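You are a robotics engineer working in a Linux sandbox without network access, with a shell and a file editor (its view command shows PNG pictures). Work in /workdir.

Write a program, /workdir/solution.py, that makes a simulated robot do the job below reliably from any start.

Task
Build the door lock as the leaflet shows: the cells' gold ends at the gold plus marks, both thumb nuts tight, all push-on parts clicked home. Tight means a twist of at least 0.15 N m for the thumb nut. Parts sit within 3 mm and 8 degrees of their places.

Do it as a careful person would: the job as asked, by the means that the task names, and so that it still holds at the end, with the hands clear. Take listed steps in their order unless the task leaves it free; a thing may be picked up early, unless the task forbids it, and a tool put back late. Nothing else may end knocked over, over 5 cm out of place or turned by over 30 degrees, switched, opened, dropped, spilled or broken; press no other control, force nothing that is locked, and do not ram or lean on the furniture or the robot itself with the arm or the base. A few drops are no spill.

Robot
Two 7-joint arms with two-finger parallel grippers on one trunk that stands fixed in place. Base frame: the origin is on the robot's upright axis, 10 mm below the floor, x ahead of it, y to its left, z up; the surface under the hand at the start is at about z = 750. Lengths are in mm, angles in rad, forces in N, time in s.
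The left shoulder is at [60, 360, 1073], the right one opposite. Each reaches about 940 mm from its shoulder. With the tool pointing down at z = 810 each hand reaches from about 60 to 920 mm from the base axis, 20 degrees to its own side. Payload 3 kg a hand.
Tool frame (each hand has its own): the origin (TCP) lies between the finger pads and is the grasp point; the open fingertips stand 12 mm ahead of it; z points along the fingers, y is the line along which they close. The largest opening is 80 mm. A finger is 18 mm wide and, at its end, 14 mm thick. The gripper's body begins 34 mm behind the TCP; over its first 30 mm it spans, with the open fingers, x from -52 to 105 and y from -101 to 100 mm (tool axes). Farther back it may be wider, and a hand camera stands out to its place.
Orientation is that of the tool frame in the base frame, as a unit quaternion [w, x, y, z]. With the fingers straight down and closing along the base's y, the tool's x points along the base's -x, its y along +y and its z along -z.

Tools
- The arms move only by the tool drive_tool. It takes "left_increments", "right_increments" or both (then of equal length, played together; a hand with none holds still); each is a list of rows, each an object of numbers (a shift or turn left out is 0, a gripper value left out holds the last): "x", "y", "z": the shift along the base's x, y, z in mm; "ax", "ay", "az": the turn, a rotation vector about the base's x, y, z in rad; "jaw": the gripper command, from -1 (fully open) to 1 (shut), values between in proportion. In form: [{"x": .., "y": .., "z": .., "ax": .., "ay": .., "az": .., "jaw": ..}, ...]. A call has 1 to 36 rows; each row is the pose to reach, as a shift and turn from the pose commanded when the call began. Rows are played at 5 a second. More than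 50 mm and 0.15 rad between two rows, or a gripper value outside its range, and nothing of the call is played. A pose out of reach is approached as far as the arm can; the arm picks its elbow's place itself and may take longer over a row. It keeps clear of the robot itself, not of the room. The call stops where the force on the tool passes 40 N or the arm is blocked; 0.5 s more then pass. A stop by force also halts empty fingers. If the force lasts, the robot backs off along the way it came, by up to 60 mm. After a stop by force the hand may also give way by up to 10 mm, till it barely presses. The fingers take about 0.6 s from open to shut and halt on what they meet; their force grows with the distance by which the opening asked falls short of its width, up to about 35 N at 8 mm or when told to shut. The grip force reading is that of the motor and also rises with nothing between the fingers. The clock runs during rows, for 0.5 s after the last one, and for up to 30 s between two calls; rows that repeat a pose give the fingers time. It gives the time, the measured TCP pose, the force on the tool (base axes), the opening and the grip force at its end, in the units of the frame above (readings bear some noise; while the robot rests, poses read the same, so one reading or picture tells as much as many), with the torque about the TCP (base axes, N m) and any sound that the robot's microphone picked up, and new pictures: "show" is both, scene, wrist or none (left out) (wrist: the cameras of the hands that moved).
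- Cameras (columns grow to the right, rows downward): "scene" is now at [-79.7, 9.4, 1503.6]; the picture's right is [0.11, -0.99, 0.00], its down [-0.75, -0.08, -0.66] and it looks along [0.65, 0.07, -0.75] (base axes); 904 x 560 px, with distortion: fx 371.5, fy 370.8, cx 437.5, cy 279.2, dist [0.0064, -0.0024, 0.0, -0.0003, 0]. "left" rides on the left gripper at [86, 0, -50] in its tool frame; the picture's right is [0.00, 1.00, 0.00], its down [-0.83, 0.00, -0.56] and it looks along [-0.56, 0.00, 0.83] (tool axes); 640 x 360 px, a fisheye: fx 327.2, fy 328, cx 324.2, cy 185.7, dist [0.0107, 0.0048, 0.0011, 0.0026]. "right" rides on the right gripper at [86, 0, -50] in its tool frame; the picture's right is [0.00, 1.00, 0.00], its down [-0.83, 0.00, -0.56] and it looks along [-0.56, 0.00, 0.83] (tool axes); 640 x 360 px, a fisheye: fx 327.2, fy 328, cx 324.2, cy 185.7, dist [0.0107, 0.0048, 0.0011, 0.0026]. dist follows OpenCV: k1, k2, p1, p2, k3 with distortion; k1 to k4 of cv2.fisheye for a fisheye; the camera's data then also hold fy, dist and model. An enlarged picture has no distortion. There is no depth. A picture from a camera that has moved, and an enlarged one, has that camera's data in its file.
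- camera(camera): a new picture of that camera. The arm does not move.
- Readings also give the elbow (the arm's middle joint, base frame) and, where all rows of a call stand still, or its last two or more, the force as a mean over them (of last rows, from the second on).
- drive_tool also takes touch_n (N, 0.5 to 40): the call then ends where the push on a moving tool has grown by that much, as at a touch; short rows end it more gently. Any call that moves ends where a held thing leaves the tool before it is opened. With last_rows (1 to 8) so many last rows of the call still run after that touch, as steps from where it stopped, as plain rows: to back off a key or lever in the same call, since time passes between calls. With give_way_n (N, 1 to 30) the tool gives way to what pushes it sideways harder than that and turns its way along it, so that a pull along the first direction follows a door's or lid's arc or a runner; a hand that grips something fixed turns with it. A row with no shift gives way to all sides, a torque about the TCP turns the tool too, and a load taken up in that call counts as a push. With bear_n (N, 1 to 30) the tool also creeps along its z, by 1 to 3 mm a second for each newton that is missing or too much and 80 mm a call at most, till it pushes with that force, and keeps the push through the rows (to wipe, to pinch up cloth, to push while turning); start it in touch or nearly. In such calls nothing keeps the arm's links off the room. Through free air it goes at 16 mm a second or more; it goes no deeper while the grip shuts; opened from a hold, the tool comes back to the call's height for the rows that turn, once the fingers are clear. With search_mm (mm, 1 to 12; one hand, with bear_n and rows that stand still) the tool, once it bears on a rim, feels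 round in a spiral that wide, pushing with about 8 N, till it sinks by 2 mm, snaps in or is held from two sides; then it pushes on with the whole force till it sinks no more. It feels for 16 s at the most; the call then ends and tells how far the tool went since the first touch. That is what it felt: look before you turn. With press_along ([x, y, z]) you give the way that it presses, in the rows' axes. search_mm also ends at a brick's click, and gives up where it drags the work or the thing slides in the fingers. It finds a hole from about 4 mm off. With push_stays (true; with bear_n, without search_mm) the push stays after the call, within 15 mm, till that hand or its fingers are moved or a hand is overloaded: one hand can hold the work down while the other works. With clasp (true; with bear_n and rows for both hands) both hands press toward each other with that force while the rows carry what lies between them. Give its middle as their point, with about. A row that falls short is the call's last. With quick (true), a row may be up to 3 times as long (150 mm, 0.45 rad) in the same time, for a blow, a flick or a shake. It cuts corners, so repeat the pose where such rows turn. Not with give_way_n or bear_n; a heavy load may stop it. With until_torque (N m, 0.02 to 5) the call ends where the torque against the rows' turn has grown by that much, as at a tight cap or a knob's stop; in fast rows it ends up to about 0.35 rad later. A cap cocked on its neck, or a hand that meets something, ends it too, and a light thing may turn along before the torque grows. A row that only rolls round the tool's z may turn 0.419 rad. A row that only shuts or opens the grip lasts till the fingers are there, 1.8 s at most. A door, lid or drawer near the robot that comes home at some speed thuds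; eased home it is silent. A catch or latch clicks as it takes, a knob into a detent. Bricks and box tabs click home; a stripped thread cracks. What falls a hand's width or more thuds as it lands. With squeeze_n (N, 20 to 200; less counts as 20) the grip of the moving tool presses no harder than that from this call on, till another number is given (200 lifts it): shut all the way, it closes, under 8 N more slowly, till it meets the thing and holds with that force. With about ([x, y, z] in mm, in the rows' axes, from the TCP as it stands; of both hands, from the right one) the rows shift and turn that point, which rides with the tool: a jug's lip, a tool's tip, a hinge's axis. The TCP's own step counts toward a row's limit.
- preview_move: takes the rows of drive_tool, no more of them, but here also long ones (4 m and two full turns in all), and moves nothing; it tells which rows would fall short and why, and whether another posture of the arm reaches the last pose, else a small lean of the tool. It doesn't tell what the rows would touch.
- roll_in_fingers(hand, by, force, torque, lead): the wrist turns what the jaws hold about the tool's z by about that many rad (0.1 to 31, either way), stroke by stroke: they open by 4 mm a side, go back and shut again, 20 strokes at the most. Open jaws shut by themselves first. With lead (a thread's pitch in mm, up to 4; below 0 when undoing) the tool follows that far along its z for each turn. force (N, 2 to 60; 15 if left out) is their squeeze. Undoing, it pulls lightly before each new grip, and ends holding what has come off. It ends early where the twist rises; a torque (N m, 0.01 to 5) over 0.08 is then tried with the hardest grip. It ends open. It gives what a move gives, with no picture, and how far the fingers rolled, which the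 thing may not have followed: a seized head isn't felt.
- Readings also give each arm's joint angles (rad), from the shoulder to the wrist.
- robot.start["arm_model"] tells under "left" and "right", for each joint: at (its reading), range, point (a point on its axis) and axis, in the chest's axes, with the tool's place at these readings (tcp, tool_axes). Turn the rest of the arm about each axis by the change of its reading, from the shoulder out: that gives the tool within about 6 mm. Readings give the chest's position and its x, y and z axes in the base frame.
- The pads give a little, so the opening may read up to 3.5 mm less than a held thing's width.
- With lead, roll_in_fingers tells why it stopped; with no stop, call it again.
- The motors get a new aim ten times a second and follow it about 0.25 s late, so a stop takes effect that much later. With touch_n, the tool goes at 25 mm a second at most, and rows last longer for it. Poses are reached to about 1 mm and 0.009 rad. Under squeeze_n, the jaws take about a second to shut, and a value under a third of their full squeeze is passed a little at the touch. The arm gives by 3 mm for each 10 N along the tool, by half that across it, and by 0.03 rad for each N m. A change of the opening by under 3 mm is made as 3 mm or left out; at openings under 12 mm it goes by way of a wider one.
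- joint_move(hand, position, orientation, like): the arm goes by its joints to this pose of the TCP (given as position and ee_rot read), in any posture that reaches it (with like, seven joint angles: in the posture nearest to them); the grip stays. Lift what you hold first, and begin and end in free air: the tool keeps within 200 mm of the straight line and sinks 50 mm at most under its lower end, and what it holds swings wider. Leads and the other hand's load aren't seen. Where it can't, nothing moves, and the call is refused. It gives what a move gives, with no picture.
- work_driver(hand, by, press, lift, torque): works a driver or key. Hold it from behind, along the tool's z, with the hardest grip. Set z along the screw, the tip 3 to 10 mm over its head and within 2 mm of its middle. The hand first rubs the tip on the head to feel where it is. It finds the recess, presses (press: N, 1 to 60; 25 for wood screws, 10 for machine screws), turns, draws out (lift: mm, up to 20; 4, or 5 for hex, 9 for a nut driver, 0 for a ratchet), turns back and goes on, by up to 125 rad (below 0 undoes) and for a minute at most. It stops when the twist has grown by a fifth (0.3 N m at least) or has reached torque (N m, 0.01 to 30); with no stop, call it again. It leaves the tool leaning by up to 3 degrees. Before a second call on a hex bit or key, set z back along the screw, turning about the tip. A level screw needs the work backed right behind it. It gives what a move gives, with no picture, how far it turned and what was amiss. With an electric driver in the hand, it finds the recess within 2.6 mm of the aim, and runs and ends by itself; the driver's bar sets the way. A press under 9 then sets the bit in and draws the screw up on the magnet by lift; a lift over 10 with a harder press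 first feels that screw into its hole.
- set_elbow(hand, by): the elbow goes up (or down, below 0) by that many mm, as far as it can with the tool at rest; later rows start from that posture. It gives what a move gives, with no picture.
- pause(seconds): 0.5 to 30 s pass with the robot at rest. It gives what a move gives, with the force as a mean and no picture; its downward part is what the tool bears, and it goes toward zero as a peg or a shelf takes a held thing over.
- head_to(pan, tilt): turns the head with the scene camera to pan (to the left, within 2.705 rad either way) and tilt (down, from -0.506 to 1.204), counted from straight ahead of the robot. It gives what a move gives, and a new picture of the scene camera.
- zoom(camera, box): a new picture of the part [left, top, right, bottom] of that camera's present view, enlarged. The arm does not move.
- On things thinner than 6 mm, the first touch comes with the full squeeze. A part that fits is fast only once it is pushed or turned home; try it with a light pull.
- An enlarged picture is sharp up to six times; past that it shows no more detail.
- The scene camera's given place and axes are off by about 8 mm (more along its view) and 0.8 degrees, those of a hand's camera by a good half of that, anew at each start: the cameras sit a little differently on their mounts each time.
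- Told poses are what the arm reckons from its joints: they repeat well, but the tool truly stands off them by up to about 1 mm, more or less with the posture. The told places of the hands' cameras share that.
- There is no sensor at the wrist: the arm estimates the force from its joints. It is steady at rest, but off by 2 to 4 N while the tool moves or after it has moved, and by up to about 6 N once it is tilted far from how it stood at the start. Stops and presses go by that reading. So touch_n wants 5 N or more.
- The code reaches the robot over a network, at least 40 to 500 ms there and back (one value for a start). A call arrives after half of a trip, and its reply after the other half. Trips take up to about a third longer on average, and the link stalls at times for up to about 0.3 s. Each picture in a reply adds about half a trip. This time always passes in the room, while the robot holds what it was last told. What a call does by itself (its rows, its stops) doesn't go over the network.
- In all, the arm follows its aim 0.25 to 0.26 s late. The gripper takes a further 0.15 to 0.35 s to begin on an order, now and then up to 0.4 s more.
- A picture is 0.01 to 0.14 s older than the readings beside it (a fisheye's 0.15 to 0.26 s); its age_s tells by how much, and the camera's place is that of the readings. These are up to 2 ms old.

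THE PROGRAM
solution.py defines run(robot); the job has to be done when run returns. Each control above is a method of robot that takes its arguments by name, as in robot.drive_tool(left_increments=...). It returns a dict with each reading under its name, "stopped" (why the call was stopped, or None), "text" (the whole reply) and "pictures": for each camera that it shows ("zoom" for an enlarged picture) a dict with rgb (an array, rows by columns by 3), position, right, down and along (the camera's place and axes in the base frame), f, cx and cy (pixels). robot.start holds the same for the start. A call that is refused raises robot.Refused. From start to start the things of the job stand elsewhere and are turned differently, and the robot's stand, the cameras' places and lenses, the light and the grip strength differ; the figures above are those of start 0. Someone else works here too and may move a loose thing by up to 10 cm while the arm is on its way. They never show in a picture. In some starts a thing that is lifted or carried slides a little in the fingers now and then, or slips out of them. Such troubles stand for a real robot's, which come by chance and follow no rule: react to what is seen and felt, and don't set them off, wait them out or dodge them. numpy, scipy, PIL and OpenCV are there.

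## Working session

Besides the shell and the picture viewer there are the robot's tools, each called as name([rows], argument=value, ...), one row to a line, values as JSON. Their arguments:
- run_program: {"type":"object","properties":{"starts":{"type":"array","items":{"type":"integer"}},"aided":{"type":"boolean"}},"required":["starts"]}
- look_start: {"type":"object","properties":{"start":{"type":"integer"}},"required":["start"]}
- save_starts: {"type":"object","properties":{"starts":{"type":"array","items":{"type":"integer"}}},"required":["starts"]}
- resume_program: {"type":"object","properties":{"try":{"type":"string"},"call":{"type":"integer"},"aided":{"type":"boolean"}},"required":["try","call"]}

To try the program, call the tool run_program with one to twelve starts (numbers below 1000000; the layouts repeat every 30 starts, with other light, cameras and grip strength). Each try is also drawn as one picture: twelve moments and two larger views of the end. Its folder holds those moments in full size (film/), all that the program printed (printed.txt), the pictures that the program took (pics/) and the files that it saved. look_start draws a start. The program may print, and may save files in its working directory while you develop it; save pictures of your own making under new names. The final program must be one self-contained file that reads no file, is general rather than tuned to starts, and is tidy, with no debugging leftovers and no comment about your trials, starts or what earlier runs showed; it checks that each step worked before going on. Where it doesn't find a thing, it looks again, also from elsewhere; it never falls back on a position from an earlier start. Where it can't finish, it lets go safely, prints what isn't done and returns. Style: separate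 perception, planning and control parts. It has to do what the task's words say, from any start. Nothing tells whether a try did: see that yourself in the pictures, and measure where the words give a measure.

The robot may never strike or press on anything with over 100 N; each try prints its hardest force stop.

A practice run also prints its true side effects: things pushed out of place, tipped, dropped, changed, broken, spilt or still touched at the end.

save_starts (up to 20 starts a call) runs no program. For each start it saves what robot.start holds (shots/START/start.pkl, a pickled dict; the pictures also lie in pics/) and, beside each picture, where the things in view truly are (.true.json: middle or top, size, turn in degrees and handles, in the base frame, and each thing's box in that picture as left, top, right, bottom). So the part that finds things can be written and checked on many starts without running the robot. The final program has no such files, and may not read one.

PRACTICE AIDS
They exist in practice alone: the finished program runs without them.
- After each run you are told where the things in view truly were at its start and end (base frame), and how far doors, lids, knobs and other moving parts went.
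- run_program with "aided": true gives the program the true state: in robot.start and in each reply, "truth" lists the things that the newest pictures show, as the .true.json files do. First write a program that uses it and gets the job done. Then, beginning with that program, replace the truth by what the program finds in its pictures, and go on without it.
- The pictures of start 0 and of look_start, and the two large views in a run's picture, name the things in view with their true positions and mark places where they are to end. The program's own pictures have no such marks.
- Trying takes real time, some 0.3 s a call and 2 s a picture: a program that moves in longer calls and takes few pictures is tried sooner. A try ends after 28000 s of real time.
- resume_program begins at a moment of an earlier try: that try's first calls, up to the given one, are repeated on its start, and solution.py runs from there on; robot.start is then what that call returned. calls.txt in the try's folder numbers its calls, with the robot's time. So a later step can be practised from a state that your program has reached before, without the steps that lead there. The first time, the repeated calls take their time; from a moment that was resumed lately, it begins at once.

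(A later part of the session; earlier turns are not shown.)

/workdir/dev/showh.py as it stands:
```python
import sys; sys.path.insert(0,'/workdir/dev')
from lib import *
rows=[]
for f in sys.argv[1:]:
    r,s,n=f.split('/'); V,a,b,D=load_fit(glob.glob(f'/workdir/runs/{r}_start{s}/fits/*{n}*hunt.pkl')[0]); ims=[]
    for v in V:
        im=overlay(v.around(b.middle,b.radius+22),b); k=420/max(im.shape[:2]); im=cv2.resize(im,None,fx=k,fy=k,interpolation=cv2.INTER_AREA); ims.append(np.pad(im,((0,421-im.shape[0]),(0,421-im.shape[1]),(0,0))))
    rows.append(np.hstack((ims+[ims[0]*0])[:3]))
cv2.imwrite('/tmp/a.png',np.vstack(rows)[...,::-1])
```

```bash
cd /workdir && awk '/== 14/{f=1} f' runs/042_start200/trace.txt | cut -c1-220 | head -150; cat runs/042_start200/printed.txt
```

```text
#700 1231s == 14 cell real 1671
#700 1231s   move cell right [ 734. -144.  736.] -> seat lean 0.0 cost 3.4 weak 0.0 w 52 tilt 0.0 0.0
#702 1236s      spot cell [-2.6  2.1  0.6] -3 sup 0.96 col 0.83
#705 1240s      take cell [-0.  -1.5  2. ] [ 0  0 -2] sup 0.98
#708 1243s      see_load cell [ 0.  -0.2  0. ] [-1  1  0] sup 0.96
#708 1243s      see_load cell [-0.5 -0.3  0.4] [ 1 -8  5] sup 0.99
#708 1243s      see_load cell [-1.3 -0.4  0.9] [-2 -6 -3] sup 0.99
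#708 1243s      took True width -0.6 28.2
#710 1248s      see_load cell [0.9 0.6 0.2] [-2  9  5] sup 0.76
#710 1248s      see_load cell [-0.3  0.5  1.3] [-7 -4  6] sup 0.89
#710 1248s      see_load cell [-1.1  0.3  1.9] [-2  4  7] sup 0.92
#711 1248s      follow_lock lock [-0.1  0.   0.5] [ 0 -3  2] sup 0.65
#711 1248s      follow_lock lock [-0.1  0.   0.5] [ 0 -3  2] sup 0.65
#712 1248s    ! drive_tool stopped in row 7 (right hand): the held thing left the tool; the commanded pose is now the measured one
#712 1248s    DROP cell [582.3, 4.2, 786.2]
#712 1251s Setback in fitting the cell: the right arm was stopped: stopped in row 7 (right hand): the held thing left the tool; the commanded pose is now the measured one
#715 1258s      settle right [-0.64 -0.55  0.23  2.47  0.12  1.22 -0.48] 
#724 1260s   survey 4 of 5 lock 1.42 []
#724 1260s == 14 cell real 1710
#731 1286s      follow_lock lock [-2.3 -0.7 -0. ] [-4  6  4] sup 0.72
#731 1286s      follow_lock lock [ 0.1  0.2 -0.1] [-4  6  4] sup 0.71
#731 1286s   hunt cell [600.  -8.] 20s at [589.  13.  19.] tilt 0.17 sup 0.55 col 0.79
#734 1320s      settle right [-2.5   0.83  2.33  2.43 -0.58  1.39  0.15] [-0.14 -0.55 -0.2   2.47 -0.11  1.21 -0.27]
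#741 1334s      follow_lock lock [ 1.6  0.6 -0.3] [-1 -3 -5] sup 0.65
#741 1334s      follow_lock lock [ 0.  -0.1 -0.4] [-1 -3 -6] sup 0.66
#741 1334s   hunt cell [624.  17.] 20s at [587.  13.  18.] tilt 0.28 sup 0.67 col 0.93
#741 1334s Setback in fitting the cell: no way was found to bring the cell to its seat
#744 1372s      settle left [ 0.62 -0.8  -0.79  2.43 -0.55  1.38  0.13] [-0.13 -0.55 -0.21  2.47 -0.12  1.21 -0.27]
#753 1373s   survey 4 of 5 lock 1.44 []
#753 1373s == 14 cell real 1900
#760 1401s      follow_lock lock [-0.3 -0.4 -0.2] [-2 -3 -2] sup 0.64
#760 1401s      follow_lock lock [ 0.4  0.2 -0.2] [-2 -3 -2] sup 0.64
#760 1401s   hunt cell [587.  13.] 20s at [588.  13.  18.] tilt 0.28 sup 0.68 col 0.94
#760 1401s Setback in fitting the cell: no way was found to bring the cell to its seat
#763 1439s      settle left [ 0.39 -0.68 -0.64  2.45 -0.4   1.29 -0.01] [-0.13 -0.55 -0.21  2.47 -0.12  1.22 -0.27]
#772 1440s   survey 4 of 5 lock 1.41 []
#772 1440s == 14 cell real 2033
#779 1466s      follow_lock lock [ 0.  -0.4 -0.3] [-2 -3 -2] sup 0.65
#779 1466s      follow_lock lock [ 0.   0.2 -0.3] [-2 -3 -2] sup 0.64
#779 1466s   hunt cell [588.  13.] 16s at [587.  13.  18.] tilt 0.28 sup 0.67 col 0.95
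#779 1466s   move cell left [587.  14. 747.] -> [520. 121. 743.] lean 0.5 cost 21.9 weak 17.8 w 10 tilt 0.28 0.28
#781 1501s      spot cell [-0.4 -0.1 -0.1] 1 sup 0.91 col 1.0
#784 1505s      take cell [-0.6 -0.   0.1] [0 0 1] sup 0.8
#786 1508s Setback in fitting the cell: the fingers did not close on the cell as they should
#788 1515s      settle left [-0.37 -0.54  0.    2.47 -0.01  1.21 -0.37] 
#797 1516s   survey 4 of 5 lock 1.43 []
#797 1516s == 14 cell real 2160
#804 1542s      follow_lock lock [-0.8 -0.3 -0.4] [-2 -3 -2] sup 0.64
#804 1542s      follow_lock lock [ 0.7  0.2 -0.4] [-2 -3 -2] sup 0.65
#804 1542s   hunt cell [587.  14.] 16s at [587.  12.  18.] tilt 0.28 sup 0.68 col 0.95
#804 1542s   move cell left [587.  14. 746.] -> [520. 121. 743.] lean 0.5 cost 25.8 weak 21.5 w 10 tilt 0.28 0.28
#806 1577s      spot cell [-0.4 -0.3  0.1] 1 sup 0.91 col 1.0
#809 1581s      take cell [ 0.3 -0.1 -0.1] [-1  0  3] sup 0.87
#810 1581s    ! drive_tool stopped in row 1 (left hand): the force on the tool passed its limit at 40 N (the readings are from after the stop); the commanded pose is now the measured one
#811 1584s Setback in fitting the cell: the fingers did not close on the cell as they should
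#814 1592s      settle left [-0.81 -0.58  0.38  2.47  0.22  1.23 -0.57] [-0.13 -0.55 -0.21  2.47 -0.12  1.21 -0.27]
#823 1593s   survey 4 of 5 lock 1.44 []
#823 1593s == 14 cell real 2293
#830 1620s      follow_lock lock [-0.4 -0.5 -0.5] [-2 -3 -2] sup 0.65
#830 1620s      follow_lock lock [ 0.4  0.1 -0.5] [-2 -3 -2] sup 0.65
#830 1620s   hunt cell [587.  12.] 17s at [591.   8.  17.] tilt 0.24 sup 0.66 col 0.85
#830 1620s Setback in fitting the cell: no way was found to bring the cell to its seat
#833 1657s      settle left [ 0.4  -0.68 -0.64  2.45 -0.4   1.29 -0.01] [-0.13 -0.55 -0.21  2.47 -0.12  1.22 -0.27]
#842 1659s   survey 4 of 5 lock 1.42 []
#842 1659s == 14 cell real 2416
#849 1685s      follow_lock lock [ 0.2 -0.6 -0. ] [ 0 -3 -2] sup 0.67
#849 1685s      follow_lock lock [ 0.2  0.1 -0.1] [-1 -3 -2] sup 0.67
#849 1685s   hunt cell [591.   8.] 18s at [591.   8.  17.] tilt 0.25 sup 0.69 col 0.86
#849 1685s Setback in fitting the cell: no way was found to bring the cell to its seat
#852 1722s      settle left [ 0.4  -0.69 -0.64  2.45 -0.41  1.3  -0.01] [-0.12 -0.55 -0.22  2.47 -0.12  1.22 -0.27]
#861 1724s   survey 4 of 5 lock 1.42 []
#861 1724s == 14 cell real 2539
#868 1750s      follow_lock lock [-1.2 -0.2 -0.2] [ 0 -3 -2] sup 0.66
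#868 1750s      follow_lock lock [ 0.4 -0.3 -0.2] [ 0 -3 -2] sup 0.66
#868 1750s   hunt cell [591.   8.] 16s at [591.   8.  17.] tilt 0.25 sup 0.70 col 0.93
#868 1750s Setback in fitting the cell: no way was found to bring the cell to its seat
#871 1788s      settle left [ 0.39 -0.69 -0.64  2.46 -0.41  1.29 -0.  ] [-0.13 -0.55 -0.21  2.47 -0.11  1.21 -0.27]
#880 1789s   survey 4 of 5 lock 1.44 []
#880 1789s == 14 cell real 2658
#887 1814s      follow_lock lock [-0.5 -0.4 -0. ] [-1 -3 -2] sup 0.67
#887 1814s      follow_lock lock [ 0.2  0.2 -0. ] [-1 -3 -2] sup 0.68
#887 1814s   hunt cell [591.   8.] 15s at [591.   8.  17.] tilt 0.24 sup 0.67 col 0.86
#887 1814s Setback in fitting the cell: no way was found to bring the cell to its seat
#890 1852s      settle left [ 0.39 -0.68 -0.63  2.45 -0.4   1.29 -0.02] [-0.13 -0.55 -0.21  2.47 -0.12  1.22 -0.27]
#899 1853s   survey 4 of 5 lock 1.44 []
#899 1853s == 14 cell real 2778
#906 1879s      follow_lock lock [ 0.2 -0.5 -0.2] [-1 -3 -2] sup 0.67
#906 1879s      follow_lock lock [ 0.2  0.1 -0.2] [-1 -3 -2] sup 0.67
#906 1879s   hunt cell [591.   8.] 18s at [591.   9.  17.] tilt 0.24 sup 0.68 col 0.86
#906 1879s Setback in fitting the cell: no way was found to bring the cell to its seat
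#909 1917s      settle left [ 0.4  -0.69 -0.64  2.45 -0.41  1.29 -0.  ] [-0.13 -0.55 -0.21  2.47 -0.12  1.21 -0.27]
#918 1918s   survey 4 of 5 lock 1.43 []
#918 1918s == 14 cell real 2913
#925 1944s      follow_lock lock [-0.9 -0.4 -0. ] [-1 -3 -2] sup 0.66
#925 1944s      follow_lock lock [ 0.6  0.2 -0. ] [-1 -3 -2] sup 0.66
#925 1944s   hunt cell [591.   9.] 18s at [591.   8.  17.] tilt 0.25 sup 0.68 col 0.86
#925 1944s Setback in fitting the cell: no way was found to bring the cell to its seat
#928 1984s      settle left [ 0.4  -0.68 -0.64  2.45 -0.4   1.29 -0.01] [-0.13 -0.55 -0.21  2.47 -0.12  1.22 -0.27]
#937 1985s   survey 4 of 5 lock 1.43 []
#937 1985s == 14 cell real 3050
#944 2011s      follow_lock lock [-0.4 -0.4 -0.1] [-1 -3 -2] sup 0.68
#944 2011s      follow_lock lock [ 0.3  0.2 -0.1] [-1 -3 -2] sup 0.68
#944 2011s   hunt cell [591.   8.] 18s at [591.   9.  17.] tilt 0.24 sup 0.67 col 0.86
#944 2011s Setback in fitting the cell: no way was found to bring the cell to its seat
#947 2049s      settle left [ 0.4  -0.69 -0.64  2.45 -0.41  1.29 -0.01] [-0.13 -0.55 -0.21  2.47 -0.12  1.22 -0.27]
#947 2049s Not done: cell, cell, cell, cell, battery cover
#947 2049s end real 3162
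#947 Not done: cell, cell, cell, cell, battery cover
```

```bash
cd /workdir && ls runs/042_start200/fits | tail -30; python dev/showh.py 042/200/0944
```

```text
0710_see_load.pkl
0711_follow_lock.pkl
0731_follow_lock.pkl
0731_hunt.pkl
0741_follow_lock.pkl
0741_hunt.pkl
0760_follow_lock.pkl
0760_hunt.pkl
0779_follow_lock.pkl
0779_hunt.pkl
0781_spot.pkl
0784_take.pkl
0804_follow_lock.pkl
0804_hunt.pkl
0806_spot.pkl
0809_take.pkl
0830_follow_lock.pkl
0830_hunt.pkl
0849_follow_lock.pkl
0849_hunt.pkl
0868_follow_lock.pkl
0868_hunt.pkl
0887_follow_lock.pkl
0887_hunt.pkl
0906_follow_lock.pkl
0906_hunt.pkl
0925_follow_lock.pkl
0925_hunt.pkl
0944_follow_lock.pkl
0944_hunt.pkl
```

```bash
cd /workdir && cat src/h_reach.py
```

```text
# =====================================================================================
# Planning
# =====================================================================================

class Reach:
    """The tool poses that an arm can take, and paths that keep within them."""
    UPPER_ARM, FOREARM, WRIST_OFFSET, HAND_LENGTH = 326.6, 392.8, 88.0, 207.0
    FOREARM_BEND = 0.211        # between the forearm's axis and the line from the elbow to the wrist
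    EASY_DISTANCE = 560.0       # of the hand from the shoulder, seen from above
    TWIST_RANGE = 2.72          # of the last joint, either way from its middle

    def __init__(self, side):
        self.shoulder = np.array([60.0, 360.0 * side, 1073.0])
        self.middle_twist = -0.785 * side

    def coordinates(self, tool):
        """Distance and azimuth from the shoulder, height, twist of the last joint, and lean sideways and inward."""
        x, y, _ = tool[:3, 3] - self.shoulder
        azimuth = np.arctan2(y, x)
        twist = wrap(heading_of(tool) - azimuth - self.middle_twist)
        return np.r_[np.hypot(x, y), azimuth, tool[2, 3], twist, turn(-Z * azimuth) @ lean_of(tool)]

    def tool_at(self, coordinates):
        distance, azimuth, height, twist = coordinates[:4]
        x, y, _ = self.shoulder + distance * direction(azimuth)
        return tool_pose((x, y, height), azimuth + self.middle_twist + twist, turn(Z * azimuth) @ coordinates[4:])

    def azimuth(self, point):
        return np.arctan2(point[1] - self.shoulder[1], point[0] - self.shoulder[0])

    def twisted(self, point, twist):
        """The upright tool at the point, with the last joint so far from its middle."""
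        return tool_pose(point, self.azimuth(point) + self.middle_twist + twist)

    def path(self, start, end, step=40.0):
        """Poses from start to end, swinging round the shoulder."""
        first, last = self.coordinates(start), self.coordinates(end)
        change = last - first
        length = norm([change[0], change[1] * max(first[0], last[0]), change[2]])
        angle = abs(change[1] + change[3]) + norm(change[4:])
        count = int(max(length / step, angle / 0.14) - 0.001) + 1
        return [self.tool_at(first + change * (k + 1) / count) for k in range(count)]

    def distance(self, points):
        return np.linalg.norm((points - self.shoulder)[..., :2], axis=-1)

    def spans(self, points, spare=0.0):
        """Which of these points on the table the upright hand gets to."""
        return np.abs(self.distance(points) - self.EASY_DISTANCE) < 220 - spare

    def allows(self, tool, spare=0.0):
        axis = tool[:3, 2]
        flange = tool[:3, 3] - self.HAND_LENGTH * axis - self.shoulder
        wrist = flange - self.WRIST_OFFSET * unit(flange - (flange @ axis) * axis)
        stretch = norm(wrist)
        if not 235 + spare < stretch < 717 - spare:
            return False
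        fold = np.arccos((self.FOREARM ** 2 + stretch ** 2 - self.UPPER_ARM ** 2) / (2 * self.FOREARM * stretch))
        wrist_bend = np.arccos(wrist @ axis / stretch) - fold - self.FOREARM_BEND
        twist, sideways = np.abs(self.coordinates(tool)[3:5])
        leeway = min(wrist_bend + 0.5, 1.95 - wrist_bend, 0.62 - sideways, self.TWIST_RANGE - twist - 0.8 * sideways)
        return leeway > spare / 100


@lru_cache
def hand_points(opening):
    """Points on the hand's surface, in the tool's frame."""
    points = []
    for z in (FINGERTIP, 8, 3, -3, -10, -18, -26):
        thickness, half_width = 14.2 + 0.27 * (FINGERTIP - z), 8.8 + 0.04 * (FINGERTIP - z)
        ys = opening / 2 + np.linspace(0, thickness, 6)
        points += grid(np.linspace(-half_width, half_width, 7), np.r_[ys, -ys], z)
    for x0, x1, half_width, zs in ((-32, 32, 101, (-34, -70, -105)), (40, 105, 25, (-36, -80)),
                                   (-52, -40, 30, (-58, -100)), (-55, 55, 55, (-130, -260))):
        for z in zs:
            points += grid(np.linspace(x0, x1, 6), np.linspace(-half_width, half_width, half_width // 6), z)
    return np.array(points)


class Floorplan:
    """The table from above: how far each place is from the nearest thing or edge, and how high things stand near it."""
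    PITCH, CORNER, SIZE = 4.0, (100, -800), (400, 230)

    def __init__(self, table_rim, bodies):
        free, heights = hull_mask(self._cells(table_rim), self.SIZE), np.full(self.SIZE, table_rim[0, 2], np.float32)
        for body in bodies:
            covered = hull_mask(self._cells(body.corners), self.SIZE)
            free &= ~covered
            heights[covered] = np.maximum(heights[covered], body.corners[:, 2].max())
        self.room = cv2.distanceTransform(np.pad(np.uint8(free)[1:-1, 1:-1], 1), cv2.DIST_L2, 5) * self.PITCH
        self.heights = cv2.dilate(heights, np.ones((9, 9)))

    def _cells(self, points):
        return (points[..., :2] - self.CORNER) / self.PITCH

    def _read(self, layer, points):
        cells = np.clip(np.round(self._cells(points)).astype(int), 0, np.subtract(self.SIZE[::-1], 1))
        return layer[cells[..., 1], cells[..., 0]]

    def room_at(self, points):
        return self._read(self.room, points)

    def gap_under(self, points):
        return np.min(points[:, 2] - self._read(self.heights, points))


TAKING_GAPS, LEAVING_GAP = (14, 6), 6       # by how much the fingers are wider than the part
HOVER = 55                                  # the height from which a hand looks at what it is to take
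LEANS = (0, 0.25, -0.25, 0.45, -0.44, 0.7, 0.94)


@dataclass(eq=False)
class Grip:
    pose: np.ndarray        # of the tool, in the part's frame
    width: float            # 0 where the shut fingertips only bear on the part
    weakness: float = 0.0
    gap: float = 0.0

    @property
    def opening(self):
        return min(self.width + self.gap, 80)

    def variants(self):
        return [replace(self, weakness=self.weakness + 1.9 * k, gap=gap) for k, gap in enumerate(TAKING_GAPS)]


def grips_of(part, leans=(0.0,)):
    """The usual ways to take an upright part, the hand leaning by these angles about the line along which it closes."""
    kind, scale, grips = part.kind, part.body.scale, []
    count = 24 if kind.width == kind.length else 4
    for hold, k, lean, rise in product(kind.holds, range(count), leans, kind.rises):
        width = (kind.length if k % 2 else kind.width) * scale
        height = (kind.tips + rise) * scale + 5 * np.cos(lean) + PAD_HALF_WIDTH * abs(np.sin(lean))
        pivot = tool_pose((*np.multiply(hold, scale), height), FULL_TURN * k / count)
        if width:
            tool = nudged(pivot, np.r_[0, 0, 0, Y * lean]) @ pose(Z * (5 - FINGERTIP))
            grips += Grip(tool, width, 0.9 * rise).variants()
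    return grips


def closing_lines(body):
    """The nearly level directions along which two opposite faces of the body can be pressed."""
    axes = (body.pose @ body.shape.frame)[:3, :3].T
    if not body.shape.boxes:
        level = unit(np.cross(axes[2], Z + 1e-3 * X))
        axes = [axes[2], *(turn(axes[2] * angle) @ level for angle in np.arange(12) * HALF_TURN / 12)]
    return [way * axis for axis in axes for way in (1, -1) if abs(axis[2]) < 0.6]


def pinch(skin, x, z):
    """How pads at x and z close on these points, in the tool's axes: middle, width and hold. None if they slip."""
    between = skin[(np.abs(skin[:, 0] - x) < PAD_HALF_WIDTH) & (skin[:, 2] < z + FINGERTIP)] - (x, 0, z)
    if len(between) < 8:
        return None
    low, high = between[:, 1].min(), between[:, 1].max()
    first, second = (between[np.abs(between[:, 1] - side) < 0.2].mean(axis=0) for side in (low, high))
    across, _, along = (first + second) / 2
    hold = min(PAD_HALF_WIDTH - abs(across), FINGERTIP - along, along + 5)
    if 6 < high - low < 76 and hold > 1.2 and norm((first - second)[::2]) < 2.5:
        return (low + high) / 2, high - low, hold - 0.05 * abs(x + across)


def pinches(body, level):
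    """The ways to take a body, however it lies, that keep the hand off the table."""
    grips, points = [], body.skin - body.middle
    for line, lean in product(closing_lines(body), LEANS):
        down = unit(line * line[2] - Z)
        rotation = np.c_[np.cross(line, down), line, down] @ turn(Y * lean)
        skin, hand = points @ rotation, np.min(hand_points(20) @ rotation[2])
        for x in stations(skin[:, 0].min(), skin[:, 0].max(), max(2.0, body.radius / 12)):
            column = skin[np.abs(skin[:, 0] - x) < PAD_HALF_WIDTH]
            for z in column[:, 2].min() - FINGERTIP + np.arange(3, 22, 1.5):
                if (body.middle + rotation @ (x, 0, z))[2] + hand > level + 0.8 and (closed := pinch(column, x, z)):
                    y, width, hold = closed
                    tool = pose(body.middle + rotation @ (x, y, z), rotation)
                    grips += Grip(inverse(body.pose) @ tool, width, 10 / max(hold, 0.5) + 4 * abs(line[2])).variants()
    return grips


def ways_to_right(body, grip):
    """How the body in this grip can be set on the table with the hand leaning otherwise, as (cost, rotation) pairs."""
    for lean in LEANS:
        tool = pose(rotation=DOWN @ turn(Y * lean))
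        resting = body.at(tool @ inverse(grip.pose))
        tilt, tilt_before = tilt_of(resting.pose), tilt_of(body.pose)
        if tilt < max(0.25, tilt_before - 1.35):
            gap = np.min(hand_points(20) @ tool[2, :3]) - resting.bottom
            if gap > 0.3:
                top_heavy = resting.skin[:, 2].mean() - resting.bottom
                yield 12 * tilt + 2 / (gap + 0.5) + top_heavy, resting.pose[:3, :3] @ body.pose[:3, :3].T


def touches(body, way, heading):
    """The ways to bear on the body's top with the shut fingertips, so as to draw it along way."""
    skin = body.skin
    for ahead, lean, twist in product((0, 25, 45), (0, 0.25, 0.45, 0.7), (0, HALF_TURN, 1.2, -1.2, 2.3, -2.3)):
        point = np.r_[body.middle[:2], skin[:, 2].max() + 12] + ahead * way
        if np.linalg.norm((skin - point)[:, :2], axis=1).min() < 3:
            tool = tool_pose(point, heading + twist, lean * direction(heading - np.pi / 2)) @ pose(-Z * FINGERTIP)
            for _ in range(6):
                tool = shifted(tool, Z * (2 - body.distance(apply(tool, hand_points(0)))))
            yield Grip(inverse(body.pose) @ tool, 0.0, 4 * lean * abs(np.sin(twist)) - ahead / 50)


@dataclass
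class Move:
    """One arm takes a part with one grip to a goal: its seat, or else a place on the table."""
    reach: Reach
    part: Part
    grip: Grip
    goal: np.ndarray
    cost: float
    seat: Seat = None

    @property
    def hides_lock(self):
        """Whether the part, once in the hand, leaves too little of its seat in sight."""
        return self.seat is not None and self.part.kind in COVERS


def cheapest(moves, among=None):
    return min(islice(filter(None, moves), among), key=lambda move: move.cost, default=None)


class Planner:
    def __init__(self, scene, reaches):
        self.scene, self.reaches = scene, reaches
        self.strains = {}

    def clearances(self, tool, opening, bodies):
        points = apply(tool, hand_points(round(opening)))
        near = [body for body in bodies if norm((body.middle - tool[:3, 3])[:2]) < body.radius + 220]
        over_table = min(points[:, 2].min() - self.scene.level + 1, FAR)
        return np.array([over_table] + [body.distance(points) for body in near])

    def strain(self, reach, tool, opening, bodies):
        """How awkward a pose of the hand is: infinite where the arm falls short or the hand would hit something."""
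        key = reach, round(opening), len(bodies), np.round(tool * 100).astype(int).tobytes()
        if key not in self.strains:
            self.strains[key] = np.inf
            if reach.allows(tool, spare=5) and (gaps := self.clearances(tool, opening, bodies)).min() > 0.3:
                distance, _, _, twist, *lean = reach.coordinates(tool)
                crowding = np.sum(4 / (gaps + 0.5) - 4 / (gaps.max() + 0.5))
                stretch = ((distance - reach.EASY_DISTANCE) / 300) ** 2 + (not reach.allows(tool, spare=20))
                self.strains[key] = crowding + stretch + (twist / 3) ** 4 + 2 * norm(lean)
        return self.strains[key]

    def discounted(self, part, grips):
        """The grips, each taken as weaker for every time that one much like it has been tried in vain."""
        def failures(grip):
            misses = [offset(tool, part.body.pose @ grip.pose) for tool in self.scene.tried]
            return sum(norm(miss[:3]) < 4 and norm(miss[3:]) < 0.2 for miss in misses)

        return [replace(grip, weakness=grip.weakness + 3 * failures(grip)) for grip in grips]

    def takes(self, part, grips):
        """The easiest few of the arms and grips with which the part can be taken, as (cost, reach, grip)."""
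        def cost(reach, grip):
            return grip.weakness + self.strain(reach, part.body.pose @ grip.pose, grip.opening, here)

        def shuts_freely(grip):
            others = [body for body in here if body is not part.body]
            return self.clearances(part.body.pose @ grip.pose, grip.width, others).min() > 0.2

        here, found = self.scene.around(part), []
        for reach in self.reaches:
            for _, alike in groupby(sorted(grips, key=lambda grip: grip.weakness), lambda grip: round(grip.weakness)):
                costs = [(cost(reach, grip), reach, grip) for grip in alike]
                costs = sorted((take for take in costs if take[0] < np.inf), key=lambda take: take[0])
                found += islice((take for take in costs if shuts_freely(take[2])), 8)
                if sum(take[1] is reach for take in found) >= 24:
                    break
        return found

    def best_move(self, part, takes, goals, seat=None):
        """The easiest move of the part by one of the takes to one of the goals, or None."""
        there, moves = self.scene.bodies(but=part), []
        for (taking, reach, grip), goal in product(takes, goals):
            leaving = self.strain(reach, goal @ grip.pose, min(grip.opening, grip.width + LEAVING_GAP), there)
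            if leaving < np.inf:
                roll = reach.coordinates(goal @ grip.pose)[3] - reach.coordinates(part.body.pose @ grip.pose)[3]
                moves.append(Move(reach, part, grip, goal, taking + leaving + 0.1 * abs(roll), seat))
        return cheapest(moves)

    def places(self, part, body, room):
        """Poses for the part's body, tilted as it is, on the bare table. Near ones with that much room come first."""
        floorplan = Floorplan(self.scene.table_rim, self.scene.bodies(but=part))
        footing = np.r_[body.middle[:2], body.bottom]
        points = np.array(grid(range(280, 760, 20), range(-600, 601, 20), self.scene.level))
        points = points[np.any([reach.spans(points, 40) for reach in self.reaches], axis=0)]
        yaws, footprint = wrap(np.arange(12) * FULL_TURN / 12), body.lattice() - footing
        rooms = np.array([floorplan.room_at(points[:, None] + footprint @ turn(Z * yaw).T).min(axis=1) for yaw in yaws])
        costs = np.linalg.norm(points - footing, axis=1) + body.radius * np.abs(yaws)[:, None]
        costs += 12 * np.maximum(room - rooms, 0)
        ranked = zip(*np.unravel_index(costs.argsort(axis=None), costs.shape))
        centred = shifted(body.pose, -footing)
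        return [flat_pose(*points[i], yaws[k]) @ centred for k, i in ranked if rooms[k, i] > room / 3]

    def some_places(self, part, body, count):
        """A selection of the places that thins out toward the worse ones."""
        places = self.places(part, body, 60)
        ranks = np.unique((np.linspace(0, 1, count, endpoint=False) ** 2.5 * len(places)).astype(int))
        return [places[rank] for rank in ranks] if places else []

    def seating_move(self, part, seat):
        repeat = seat.kind.repeat or FULL_TURN / 24
        place = seat.pose_in(self.scene.lock.body)
        goals = [place @ flat_pose(0, 0, seat.short, k * repeat) for k in range(round(FULL_TURN / repeat))]
        return self.best_move(part, self.takes(part, self.discounted(part, grips_of(part))), goals, seat)

    def righting_move(self, part):
        """A move that sets a tilted part on the table upright, or else about a quarter turn nearer to that."""
        def move_for(cost, rotation, grip):
            if takes := self.takes(part, [replace(grip, weakness=cost)]):
                places = self.some_places(part, part.body.turned(rotation), 600)
                return cheapest((self.best_move(part, takes, [place]) for place in places), among=30)

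        grips = self.discounted(part, pinches(part.body, self.scene.level))
        ways = [(cost + grip.weakness, rotation, grip)
                for grip in grips for cost, rotation in ways_to_right(part.body, grip)]
        return cheapest((move_for(*way) for way in sorted(ways, key=lambda way: way[0])), among=3)

    def ways_to_take(self, part):
        if part.body.is_upright and part.kind.width:
            usual = self.takes(part, self.discounted(part, grips_of(part, LEANS[:-1])))
            if usual or part is self.scene.lock:
                return usual
        return self.takes(part, self.discounted(part, pinches(part.body, self.scene.level)))

    def table_move(self, part, places):
        """A move of the part to the first of the places that it can be taken to, or None."""
        if takes := self.ways_to_take(part):
            return cheapest((self.best_move(part, takes, [place]) for place in islice(places, 200)), among=1)

    def supposing(self, part, place, plan):
        """What plan gives for the part if it were at the place."""
        body, part.body = part.body, part.body.at(place)
        outcome, part.body = plan(part), body
        return outcome

    def dragging_moves(self, part):
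        """The moves that draw a part which cannot be gripped to where it can."""
        body, others = part.body, [body for body in self.scene.around(part) if body is not part.body]
        heading = min(self.reaches, key=lambda reach: reach.distance(body.middle)).azimuth(body.middle)
        skin = body.skin[::5] - 1.2 * unit(body.skin[::5] - body.middle)
        inward = heading + HALF_TURN + np.array([0, 0.6, -0.6, 1.2, -1.2])
        along_lock = yaw_of(self.scene.lock.body.pose) + np.arange(4) * np.pi / 2
        for length, way in product((70, 35, 15), map(direction, [*inward, *along_lock])):
            swept = np.vstack([skin + way * part_way for part_way in stations(0, length, 2)])
            if all(other.distance(swept) > np.clip(other.distance(skin) - 1, 0, 4) for other in others):
                goal = shifted(body.pose, way * length)
                move = self.best_move(part, self.takes(part, list(touches(body, way, heading))), [goal])
                if move and self.supposing(part, goal, self.ways_to_take):
                    yield move

    def next_move(self, part, seat):
        """The move that takes the part to its seat, or else a step nearer to that."""
        def direct(part):
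            return self.seating_move(part, seat) if part.body.is_upright else self.righting_move(part)

        def promises(move):
            return self.supposing(part, part.body.at(move.goal).levelled().resting_on(self.scene.level).pose, direct)

        def detour():
            takes = self.ways_to_take(part)
            places = self.some_places(part, part.body, 200 if part.body.is_upright else 30)
            moves = (self.best_move(part, takes, [place]) for place in places)
            return next((move for move in moves if move and promises(move)), None)

        def untried_drag():
            return next(islice(cycle(self.dragging_moves(part)), len(self.scene.tried), None), None)

        return direct(part) or detour() or untried_drag()

    def lock_move(self):
        """A move of the lock to where both arms can work on it, or failing that one of them; None if it is there."""
        lock = self.scene.lock
        for enough in (all, any):
            def suits(place, spare=20):
                seats = lock.body.at(place).to_world([seat.place[:3] for seat in self.scene.seats])
                sweep = (seats[:, None] + ring(100 + spare, 20, 16)).reshape(-1, 3)
                return (enough(reach.spans(seats, spare).all() for reach in self.reaches) and
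                        all(wall.distance(sweep) >= FAR for wall in self.scene.leaflet))

            if suits(lock.body.pose, spare=0):
                return None
            if move := self.table_move(lock, filter(suits, self.places(lock, lock.body, 45))):
                return move

    def aside(self, reach, part, held, grip):
        """The tool's pose at a place on the table where the part can be put down as it is held, or None."""
        for place in self.some_places(part, held, 600):
            if self.strain(reach, shifted(place @ grip.pose, Z * 3), grip.opening, self.scene.bodies()) < np.inf:
                return place @ grip.pose

    def pose_over(self, point):
        """The arm that gets its shut fingertips to the point most easily, and the pose for that."""
        options = [(reach, reach.twisted(point + Z * (FINGERTIP + 1), twist))
                   for reach in self.reaches for twist in np.arange(-6, 7) / 4]
        return min(options, key=lambda option: self.strain(*option, 0, self.scene.bodies()))

    def viewpoint(self, reach, point, height, headings=None):
        """The easiest pose from which the hand looks at the point from that height, with its strain."""
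        azimuth = reach.azimuth(point)
        headings = azimuth + np.array([0, -0.8, 0.8]) if headings is None else headings
        back = pose((0.675 * height - 52, 0, -height))
        tools = [tool_pose(point, heading, lean * direction(azimuth - np.pi / 2)) @ back
                 for heading in headings for lean in (0, 0.2, 0.4, 0.6)]
        options = [(self.strain(reach, tool, 80, self.scene.bodies()), tool) for tool in tools]
        return min(options, key=lambda option: option[0])

    def views_round(self, point, height):
        """An arm, and up to three poses from which its hand looks at the point from different sides."""
        options = {}
        for reach in self.reaches:
            ahead = reach.azimuth(point) + reach.middle_twist + np.array([0, -0.5, 0.5])
            options[reach] = [self.viewpoint(reach, point, height, ahead + side) for side in (-1.9, 0, 1.9)]
        reach = min(options, key=lambda reach: sum(min(strain, 20) for strain, _ in options[reach]))
        return reach, [tool for strain, tool in options[reach] if strain < np.inf]

    def bypass(self, reach, start, end):
        """The stops, up to end, of a way above the table that crosses as little of the lock as it can."""
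        def is_open(via):
            return (floorplan.room_at(via[:3, 3]) > 50 and reach.allows(via, spare=20) and
                    all(self.clearances(via, 80, self.scene.leaflet)[1:] >= FAR))

        def cost(stops):
            track = np.array([tool[:3, 3] for a, b in zip([start, *stops], stops) for tool in reach.path(a, b, 8)])
            return np.sum(floorplan.room_at(track) < 20) + 0.1 * len(track)

        floorplan = Floorplan(self.scene.table_rim, [self.scene.lock.body])
        vias = [shifted(end, step) for radius in (80, 160, 240) for step in ring(radius, 0, 16)]
        return min([[end]] + [[via, end] for via in vias if is_open(via)], key=cost)

    def route(self, reach, start, end, margin, step, load=()):
        """Poses from above start to above end. Hand and load keep off the leaflet, and by margin above all else."""
        low_bodies = [body for body in self.scene.bodies() if body not in self.scene.leaflet]
        floorplan = Floorplan(self.scene.table_rim, low_bodies)
        options, outline = [], np.vstack([hand_points(50), *load])
        for limit in (1000, 740, 680, 620, 560, 500):
            drawn_in = [reach.tool_at(np.r_[min(where[0], limit), where[1:]])
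                        for where in map(reach.coordinates, (start, end))]
            track = [tool for a, b in zip([start, *drawn_in], [*drawn_in, end]) for tool in reach.path(a, b, step)]
            lifts = np.array([margin - floorplan.gap_under(apply(tool, outline)) for tool in track])
            slope = 0.8 * step * np.abs(np.subtract.outer(range(len(track)), range(len(track))))
            track = [shifted(tool, Z * lift) for tool, lift in zip(track, np.max(lifts - slope, axis=1, initial=0))]
            faults = sum((not reach.allows(tool)) + 5 * np.sum(FAR - self.clearances(tool, 80, self.scene.leaflet)[1:])
                         for tool in track)
            options.append((faults, track))
            if not faults:
                break
        return min(options, key=lambda option: option[0])[1]
```

```bash
cd /workdir && cat src/p_job.py
```

```text
# =====================================================================================
# Job
# =====================================================================================

@dataclass
class Load:
    """A part in an arm's fingers."""
    arm: Arm
    part: Part
    hold: np.ndarray        # the part's pose in the tool's frame
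    width: float

    @property
    def body(self):
        return self.part.body.at(self.arm.pose @ self.hold)

    def tool_for(self, goal):
        return goal @ inverse(self.hold)


class Job:
    ATTEMPTS, ATTEMPTS_IN_ALL = 12, 60
    FIRM_PUSH, DRAGGING_PUSH = 33.0, 9.0
    STROKE, TIGHT_TWIST = 4.2, 0.17
    HEAD_AIMS = ((0, 0.8), (0.15, 0.76), (-0.15, 0.84))

    def __init__(self, robot):
        self.rig, self.scene = Rig(robot), Scene()
        self.head = Head(self.rig)
        self.arms = {arm.reach: arm for arm in (Arm(self.rig, "left"), Arm(self.rig, "right"))}
        self.load = None
        self.doubted = set()
        self.faults = []
        self.surveys = 0

    @property
    def planner(self):
        return Planner(self.scene, list(self.arms))

    def run(self):
        undone = self.build() if self.persist("finding the case", self.get_ready) else ["the whole job"]
        self.persist("clearing the hands", self.withdraw, looking=False)
        undone = self.faults + undone
        print("Not done: " + ", ".join(undone) if undone else "The door lock is built.")

    def build(self):
        """Works through the seats, and after a setback through those that it may have upset. Returns what is left."""
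        agenda = list(self.scene.seats)
        while agenda and self.surveys < self.ATTEMPTS_IN_ALL:
            seat, surveys = agenda[0], self.surveys
            if not self.persist(f"fitting the {seat.kind.name}", partial(self.install, seat)):
                break
            upset = self.scene.unsecured() if self.surveys > surveys else []
            agenda[:1] = [other for other in upset if other not in agenda]
        return [seat.kind.name for seat in agenda]

    def persist(self, name, step, looking=True):
        """Tries a step until it works, with free hands and a new look at the table after each setback."""
        for attempt in range(self.ATTEMPTS):
            try:
                if attempt and looking and self.scene.seats:
                    self.survey()
                step()
                return True
            except (Setback, *UNUSABLE_PICTURE) as setback:
                print(f"Setback in {name}: {setback}")
        return False

    # Looking

    def survey(self):
        self.withdraw()
        view = self.head.look(*self.HEAD_AIMS[self.surveys % len(self.HEAD_AIMS)])
        self.surveys += 1
        self.scene.take_in(view)
        if not self.scene.lock:
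            raise Setback("the case is not in sight")
        return view

    def get_ready(self):
        """Finds the case, learns from it the parts' size and how the cameras sit, and then finds the parts."""
        scene, overview = self.scene, self.survey()
        seen = scene.lock.body
        (first, views), (second, more_views) = (self.calibrate(arm, overview, seen) for arm in self.arms.values())
        if norm(first.position - second.position) > 5 or abs(first.scale - second.scale) > 0.015:
            raise Setback("the hands' cameras disagree about the case")
        between = nudged(first.pose, offset(first.pose, second.pose) / 2)
        case = Body(seen.shape, between, (first.scale + second.scale) / 2)
        self.head.camera.mount_error = fit_head_mount(overview, seen, case)
        scene.level, scene.scale = case.position[2], case.scale
        scene.seats = leaflet_seats(plus_ends(views + more_views, case))
        scene.take_in(View(overview.picture, self.head.camera))
        scene.lock.body = case

    @staticmethod
    def find_fingers(arm):
        pads = [apply(arm.pose, list(product((-9, 9), (38 * side, 58 * side), (-6, 12)))) for side in (-1, 1)]
        return [lock_on(View(arm.look(pad, 25).picture, arm.camera), arm.fingers, 13) for pad in pads]

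    def calibrate(self, arm, overview, seen):
        """Calibrates a hand's camera on the case and on its own fingers. Returns the case and views of it."""
        views, at_rest = [], self.find_fingers(arm)
        for height in (220, 120):
            strain, tool = self.planner.viewpoint(arm.reach, seen.position, height)
            if strain < np.inf:
                self.travel(arm, tool, 80)
                views.append(arm.look(seen.corners, 5))
        on_case = [lock_on(view, seen, 45) for view in views]
        on_fingers = [max(pair, key=lambda fix: fix.support) for pair in zip(at_rest, self.find_fingers(arm))]
        if not views or min(fix.support for fix in on_case + on_fingers) < 0.57:
            raise Setback(f"the {arm.name} camera does not make out the case and the fingers")
        arm.camera.mount_error, case = fit_mount(on_fingers, on_case)
        views = [View(view.picture, arm.camera, view.blockers) for view in views]
        arm.camera.white *= grey_of(views[-1], case) / grey_of(overview, seen)
        return case, views

    def look_at(self, arm, part, margin=10):
        others = [other.body for other in [self.scene.lock] + self.scene.loose if other is not part]
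        near = [body for body in others if norm(body.middle - part.body.middle) < body.radius + part.body.radius + 40]
        return arm.look(part.body.corners, margin).behind(*near)

    def find_part(self, arm, part):
        """Makes sure that the part is about where it was seen, and notes where exactly. Returns the view."""
        view = self.look_at(arm, part, 35)
        seen = spot_again(view, part)
        if seen.close_merit < (0.75 if part.body.is_upright else 0.6):
            self.scene.lose(part)
            raise Setback(f"the {part.kind.name} is not where it was")
        part.body = part.kind.alike(seen.body, part.body.pose)
        if part.kind is SENSOR:
            part.body = foot_first(view, part.body)
        return view

    def landmarks(self, point):
        """The edge points of the lock by which a point of it is found."""
        lock = self.scene.lock.body
        edges = lock.to_world(lock.shape.edges[:, :3])
        return edges[np.linalg.norm((edges - point)[:, :2], axis=1) < 85]

    def find_lock(self, arm, point, margin=None):
        """Notes where exactly the lock is, by its edges round the point."""
        view = arm.look(self.landmarks(point))
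        if not self.scene.follow_lock(view.behind(self.load.body) if self.load else view, point, margin):
            raise Setback("the case is not where it was")

    def seek(self):
        """Looks for the stray part with a hand's camera, from several sides and in one place after another."""
        scene, size = self.scene, Hunt.RADIUS + self.scene.stray.body.radius
        for place in scene.hideouts():
            (reach, tools), views = self.planner.views_round(place, 40 + size), []
            for tool in tools:
                self.travel(self.arms[reach], tool, 80)
                views.append(self.arms[reach].look(place + np.vstack([ring(size, -15, 12), ring(size, 25, 12)]), 0))
            if len(views) > 1:
                if len(self.landmarks(place)) > 600:
                    scene.follow_lock(views[-1], place)
                known = [part.body for part in [scene.lock] + scene.loose if part not in scene.doubles()]
                part = Hunt(views, scene.stray, known, scene.level).near(place)
                if Hunt.convinces(part):
                    return scene.found(part)
        raise Setback(f"no {scene.stray.kind.name} is in sight")

    # Moving

    def travel(self, arm, tool, opening=None):
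        """Takes the empty hand to a pose, by a way above all things, after the other one has made room."""
        for other in self.arms.values():
            if other is not arm:
                self.park(other)
        track = self.planner.route(arm.reach, arm.aim, tool, HOVER, 35)
        arm.glide(track[0], *track, tool, opening=opening, step=46)

    def park(self, arm):
        if norm(offset(arm.aim, arm.rest)) > 5:
            track = self.planner.route(arm.reach, arm.aim, arm.rest, HOVER + 20, 35)
            arm.glide(track[0], *track, step=46)
            arm.settle()

    def withdraw(self):
        """Puts down what is held and takes both hands away."""
        load, scene = self.load, self.scene
        if load:
            scene.lose(load.part)
        if load and load.arm.shut() and load.arm.grips:
            self.put_aside()
        elif load:
            load.part.body = load.body.at(shifted(load.body.pose, 20 * unit(load.part.body.middle - load.body.middle)))
        self.load = scene.held = None
        for arm in self.arms.values():
            if arm.grips:
                arm.open(arm.width + LEAVING_GAP)
            self.park(arm)

    def take(self, move):
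        """Grips the move's part. Returns False if it lies so differently that the move has to be planned anew."""
        arm, part, grip = self.arms[move.reach], move.part, move.grip
        planned = part.body.pose
        self.travel(arm, shifted(planned @ grip.pose, Z * HOVER), grip.opening + 14)
        above = self.find_part(arm, part)
        if norm(offset(planned, part.body.pose)[3:]) > 0.25 or not arm.reach.allows(part.body.pose @ grip.pose):
            return False
        tool = part.body.pose @ grip.pose
        self.scene.tried.append(tool)
        arm.glide(shifted(tool, 32 * unit(Z - tool[2, 1] * tool[:3, 1])), opening=grip.opening, step=12)
        arm.approach(tool, step=5)
        part.body, _ = fit_body([above, self.look_at(arm, part)], part.body, (2, 2, 2, 0.002, 0.002, 0.03))
        if norm(offset(arm.aim, part.body.pose @ grip.pose)[:3]) > 1.0:
            arm.approach(part.body.pose @ grip.pose, step=2)
        width = arm.shut()
        hold = inverse(arm.pose) @ part.body.pose
        hold[1, 3] -= (hold @ grip.pose)[1, 3]
        if not 0.72 * grip.width - 1 < width < grip.width + 1.5:
            arm.open(grip.opening)
            raise Setback(f"the fingers did not close on the {part.kind.name} as they should")
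        self.load, self.scene.held = Load(arm, part, hold, width), part
        self.see_load()
        return True

    def see_load(self):
        """Notes how the load sits in the fingers: as before, slid down, or else. Returns the support for that."""
        load, before = self.load, self.load.body
        if not load.arm.grips:
            raise Setback(f"the {load.part.kind.name} slipped out of the fingers")
        view, pads = load.arm.look(before.corners, 15), load.arm.pose @ pose(Z * 7)
        fits = [fit_body([view], before, spreads, pads) for spreads in
                ((0.6, 0.4, 0.2, 0.01, 0.015, 0.02), (0.6, 0.4, 3, 0.01, 0.03, 0.02), (3, 0.4, 3, 0.02, 0.12, 0.05))]
        body, share = fits[np.argmax([share - 0.04 * k for k, (_, share) in enumerate(fits)])]
        load.hold = inverse(load.arm.pose) @ body.pose
        return share

    def carry(self, tool):
        """Carries the load, low over the table, to that pose of the tool or as far above it as need be.

        The sensor is taken round the lock, since it is small enough to be lost among the gears.
        """
        arm, body = self.load.arm, self.load.part.body.at(self.load.hold)
        for stop in self.planner.bypass(arm.reach, arm.aim, tool) if self.load.part.kind is SENSOR else [tool]:
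            track = self.planner.route(arm.reach, arm.aim, stop, 10 + 0.2 * body.radius, 16, [body.lattice()])
            arm.glide(track[0], *track, step=21)

    def release(self):
        arm, self.load, self.scene.held = self.load.arm, None, None
        arm.open(arm.width + LEAVING_GAP + 1)
        arm.rise(HOVER)

    def set_down(self, tool):
        """Sets the load on the table, with the tool about at that pose."""
        arm, part = self.load.arm, self.load.part
        self.carry(shifted(tool, Z * 20))
        arm.lower(arm.aim[2, 3] - tool[2, 3] + 3)
        self.see_load()
        body = self.load.body
        part.body = (body.levelled() if tilt_of(body.pose) < 0.4 else body).resting_on(self.scene.level)
        self.release()

    def put_aside(self):
        load = self.load
        tool = self.planner.aside(load.arm.reach, load.part, load.body, Grip(inverse(load.hold), load.width, gap=14))
        if tool is None:
            raise Setback(f"there is no place for the {load.part.kind.name}")
        self.set_down(tool)

    def drag(self, move):
        """Draws the part over the table under the shut fingertips."""
        arm, part = self.arms[move.reach], move.part
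        way = move.goal[:3, 3] - part.body.position
        tool = part.body.pose @ move.grip.pose
        self.travel(arm, shifted(tool, Z * HOVER + way / 2), 40)
        before = part.body.middle
        self.find_part(arm, part)
        arm.shut()
        tool = shifted(tool, part.body.middle - before)
        self.scene.tried.append(tool)
        arm.glide(shifted(tool, Z * 15), shifted(tool, Z * 4), step=12)
        if not arm.lower(14):
            raise Setback(f"the fingertips do not meet the {part.kind.name}")
        bearing = shifted(arm.aim, -Z * self.DRAGGING_PUSH / arm.STIFFNESS)
        arm.follow([shifted(bearing, way * share) for share in np.linspace(0, 1, 16)])
        arm.rise(HOVER)
        part.body = part.body.at(shifted(part.body.pose, way))

    def carry_out(self, move):
        if move.hides_lock:
            self.travel(self.arms[move.reach], shifted(move.goal @ move.grip.pose, Z * HOVER), 80)
            self.find_lock(self.arms[move.reach], move.goal[:3, 3])
        if not move.grip.width:
            self.drag(move)
        elif self.take(move):
            self.insert(move) if move.seat else self.set_down(move.goal @ move.grip.pose)

    # Building

    def install(self, seat):
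        scene = self.scene
        if seat not in scene.filled and not scene.parts_for(seat):
            scene.stray = Part(seat.kind, Body(seat.kind.shape, seat.pose_in(scene.lock.body), scene.scale))
        if not scene.stray and (move := self.planner.lock_move()):
            self.carry_out(move)
        for count in range(8):
            if scene.stray and not (count and scene.stray.body.is_upright):
                self.seek()
                scene.adopt(seat)
            if seat in scene.filled:
                return self.secure(seat)
            move = cheapest((self.planner.next_move(part, seat) for part in scene.parts_for(seat)), among=1)
            if move is None:
                break
            self.carry_out(move)
        raise Setback(f"no way was found to bring the {seat.kind.name} to its seat")

    def sighting_pose(self, tool, point):
        """A pose near this one from which the load does not hide the lock round the point."""
        def in_sight(trial):
            return np.sum(self.load.arm.sees(self.landmarks(point), trial, [self.load.body.at(trial @ self.load.hold)]))

        trials = [tool @ pose(Y * shift) for shift in (0, 30, -30, 60, -60, 90, -90)]
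        return max([tool, *filter(self.load.arm.reach.allows, trials)], key=lambda trial: min(in_sight(trial), 900))

    def insert(self, move):
        """Sets the load into its seat, and presses it home if the fingers have room for that."""
        arm, seat, load, scene = self.load.arm, move.seat, self.load, self.scene
        turned = flat_pose(0, 0, 0, offset(seat.pose_in(scene.lock.body), move.goal)[5])
        entry = seat.entry * scene.scale
        for attempt in range(2):
            self.carry(self.sighting_pose(shifted(load.tool_for(move.goal), Z * (entry + 12)), move.goal[:3, 3]))
            share = self.see_load()
            if share < 0.56 or tilt_of(load.hold @ move.grip.pose) > 0.15 or abs(arm.width - load.width) > 1.5:
                raise Setback(f"the {seat.kind.name} slid in the fingers")
            self.find_lock(arm, move.goal[:3, 3], 0.12 if move.hides_lock and not attempt else None)
            home = load.tool_for(seat.pose_in(scene.lock.body) @ turned)
            beside = shifted(home, seat.swerve * scene.lock.body.pose[:3, 0])
            above = shifted(beside, Z * (arm.aim[2, 3] - home[2, 3]))
            arm.glide(above, above, shifted(beside, Z * (entry + 3)), shifted(home, Z * (entry + 3)), step=10)
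            if arm.sink(home[2, 3], seat.inside * scene.scale):
                break
            arm.rise(entry + 5, step=8)
        else:
            raise Setback(f"the {seat.kind.name} does not go into its seat")
        if self.awaits_click(seat) and not seat.short:
            arm.press(self.FIRM_PUSH)
        scene.fill(seat, load.part, offset(scene.lock.body.pose, seat.pose_in(scene.lock.body) @ turned)[5])
        self.release()

    def awaits_click(self, seat):
        return seat.fit == SNAP and self.rig.clicks < 1

    def secure(self, seat):
        """Fastens and checks a seated part. One that fails twice is to be looked for and, if need be, fitted anew."""
        try:
            if seat.fit == THREAD:
                self.tighten(seat)
            elif seat.fit == TIGHT or self.awaits_click(seat):
                height = self.push_home(seat)
                if self.awaits_click(seat) or seat.fit == TIGHT and height > 1.8:
                    raise Setback(f"the {seat.kind.name} did not go home")
            self.inspect(seat)
        except Setback:
            if seat in self.doubted:
                self.scene.empty(seat, upside_down=self.awaits_click(seat))
            self.doubted ^= {seat}
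            raise
        for other in reversed(self.scene.filled):
            if self.rig.clicks < 0 and other.fit == SNAP and self.scene.lies_open(other):
                self.push_home(other)
        if self.rig.clicks < 0:
            self.faults.append(f"a part that popped out when the {seat.kind.name} was fitted")
        self.rig.clicks = 0

    def visit(self, seat):
        """Brings a hand above the seat, if none is there, and finds the lock. Returns the arm."""
        top = self.scene.top_of(seat)
        arm = min(self.arms.values(), key=lambda arm: norm(arm.aim[:3, 3] - top))
        if norm((arm.aim[:3, 3] - top)[:2]) > 10 or arm.aim[2, 3] - top[2] > 2 * HOVER:
            reach, tool = self.planner.pose_over(top)
            arm = self.arms[reach]
            self.travel(arm, shifted(tool, Z * HOVER), 40)
        self.find_lock(arm, top)
        return arm

    def push_home(self, seat):
        """Pushes a seated part down with the shut fingers. Returns how far above its place it is then felt to be."""
        arm = self.visit(seat)
        home = tool_pose(self.scene.top_of(seat) + Z * FINGERTIP, heading_of(arm.aim))
        arm.shut()
        arm.glide(shifted(home, Z * (seat.entry + 3)), step=12)
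        arm.lower(seat.entry + 6)
        arm.press(self.FIRM_PUSH)
        height = arm.pose[2, 3] - home[2, 3]
        arm.rise(15, step=10)
        arm.glide(shifted(home, Z * 45), opening=40, step=15)
        return height

    def inspect(self, seat):
        """Makes sure that the part shows in its seat. One that has clicked needs no proof by its colour."""
        arm = self.visit(seat)
        expected = self.scene.seated(seat)
        view = arm.look(expected.corners, 15).behind(*self.scene.neighbours(seat))
        for play in (0.3, 0.9):
            seen = sighting(view, seat.kind, expected, (play, play, play / 2, 0.01, 0.01, 0.02))
            recognised = seen.support > 0.55 and (seat.fit == SNAP or seen.colour > 0.4)
            if recognised and norm(seen.body.position - expected.position) < 2.5:
                return
        raise Setback(f"the {seat.kind.name} does not show in its seat")

    def tighten(self, seat):
        """Runs the nut down, stroke by stroke, till it is seen to sink no more; then has the wrist prove the twist."""
        arm, scale = self.visit(seat), self.scene.scale
        home, levels = self.scene.seated(seat), []
        nut = home.at(shifted(home.pose, Z * 3))
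        opening, grip = NUT.width * scale + 12, Z * (NUT.tips * scale + FINGERTIP)
        arm.roll(-self.STROKE / 2 - arm.reach.coordinates(arm.aim)[3])
        arm.glide(arm.reach.twisted(nut.position + grip, -self.STROKE / 2), opening=opening, step=10)
        while True:
            before = arm.look(nut.corners, 25)
            arm.roll(self.STROKE)
            spreads = (1.5, 1.5, 1 if levels else 3, 0.005, 0.005, 0.001)
            nut, share = fit_body([before, arm.look(nut.corners, 25)], nut, spreads)
            if share < 0.55:
                raise Setback("the thumb nut does not show on its stud")
            levels.append(nut.position[2] - home.position[2])
            arm.glide(arm.reach.twisted(nut.position + grip, self.STROKE / 2))
            stalled = len(levels) > 2 and levels[-3] - levels[-1] < 0.3 and levels[-1] < 1.8
            if (tight := stalled and arm.twist(self.TIGHT_TWIST)) or len(levels) > 20:
                break
            if stalled:
                arm.glide(arm.reach.twisted(nut.position + grip, self.STROKE / 2), opening=opening)
            arm.shut()
            arm.roll(-self.STROKE, -PITCH * self.STROKE / FULL_TURN * (levels[-1] > 0.8))
            arm.open(opening)
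        arm.rise(HOVER)
        if not tight:
            raise Setback("the thumb nut is not tight")


def run(robot):
    Job(robot).run()
```

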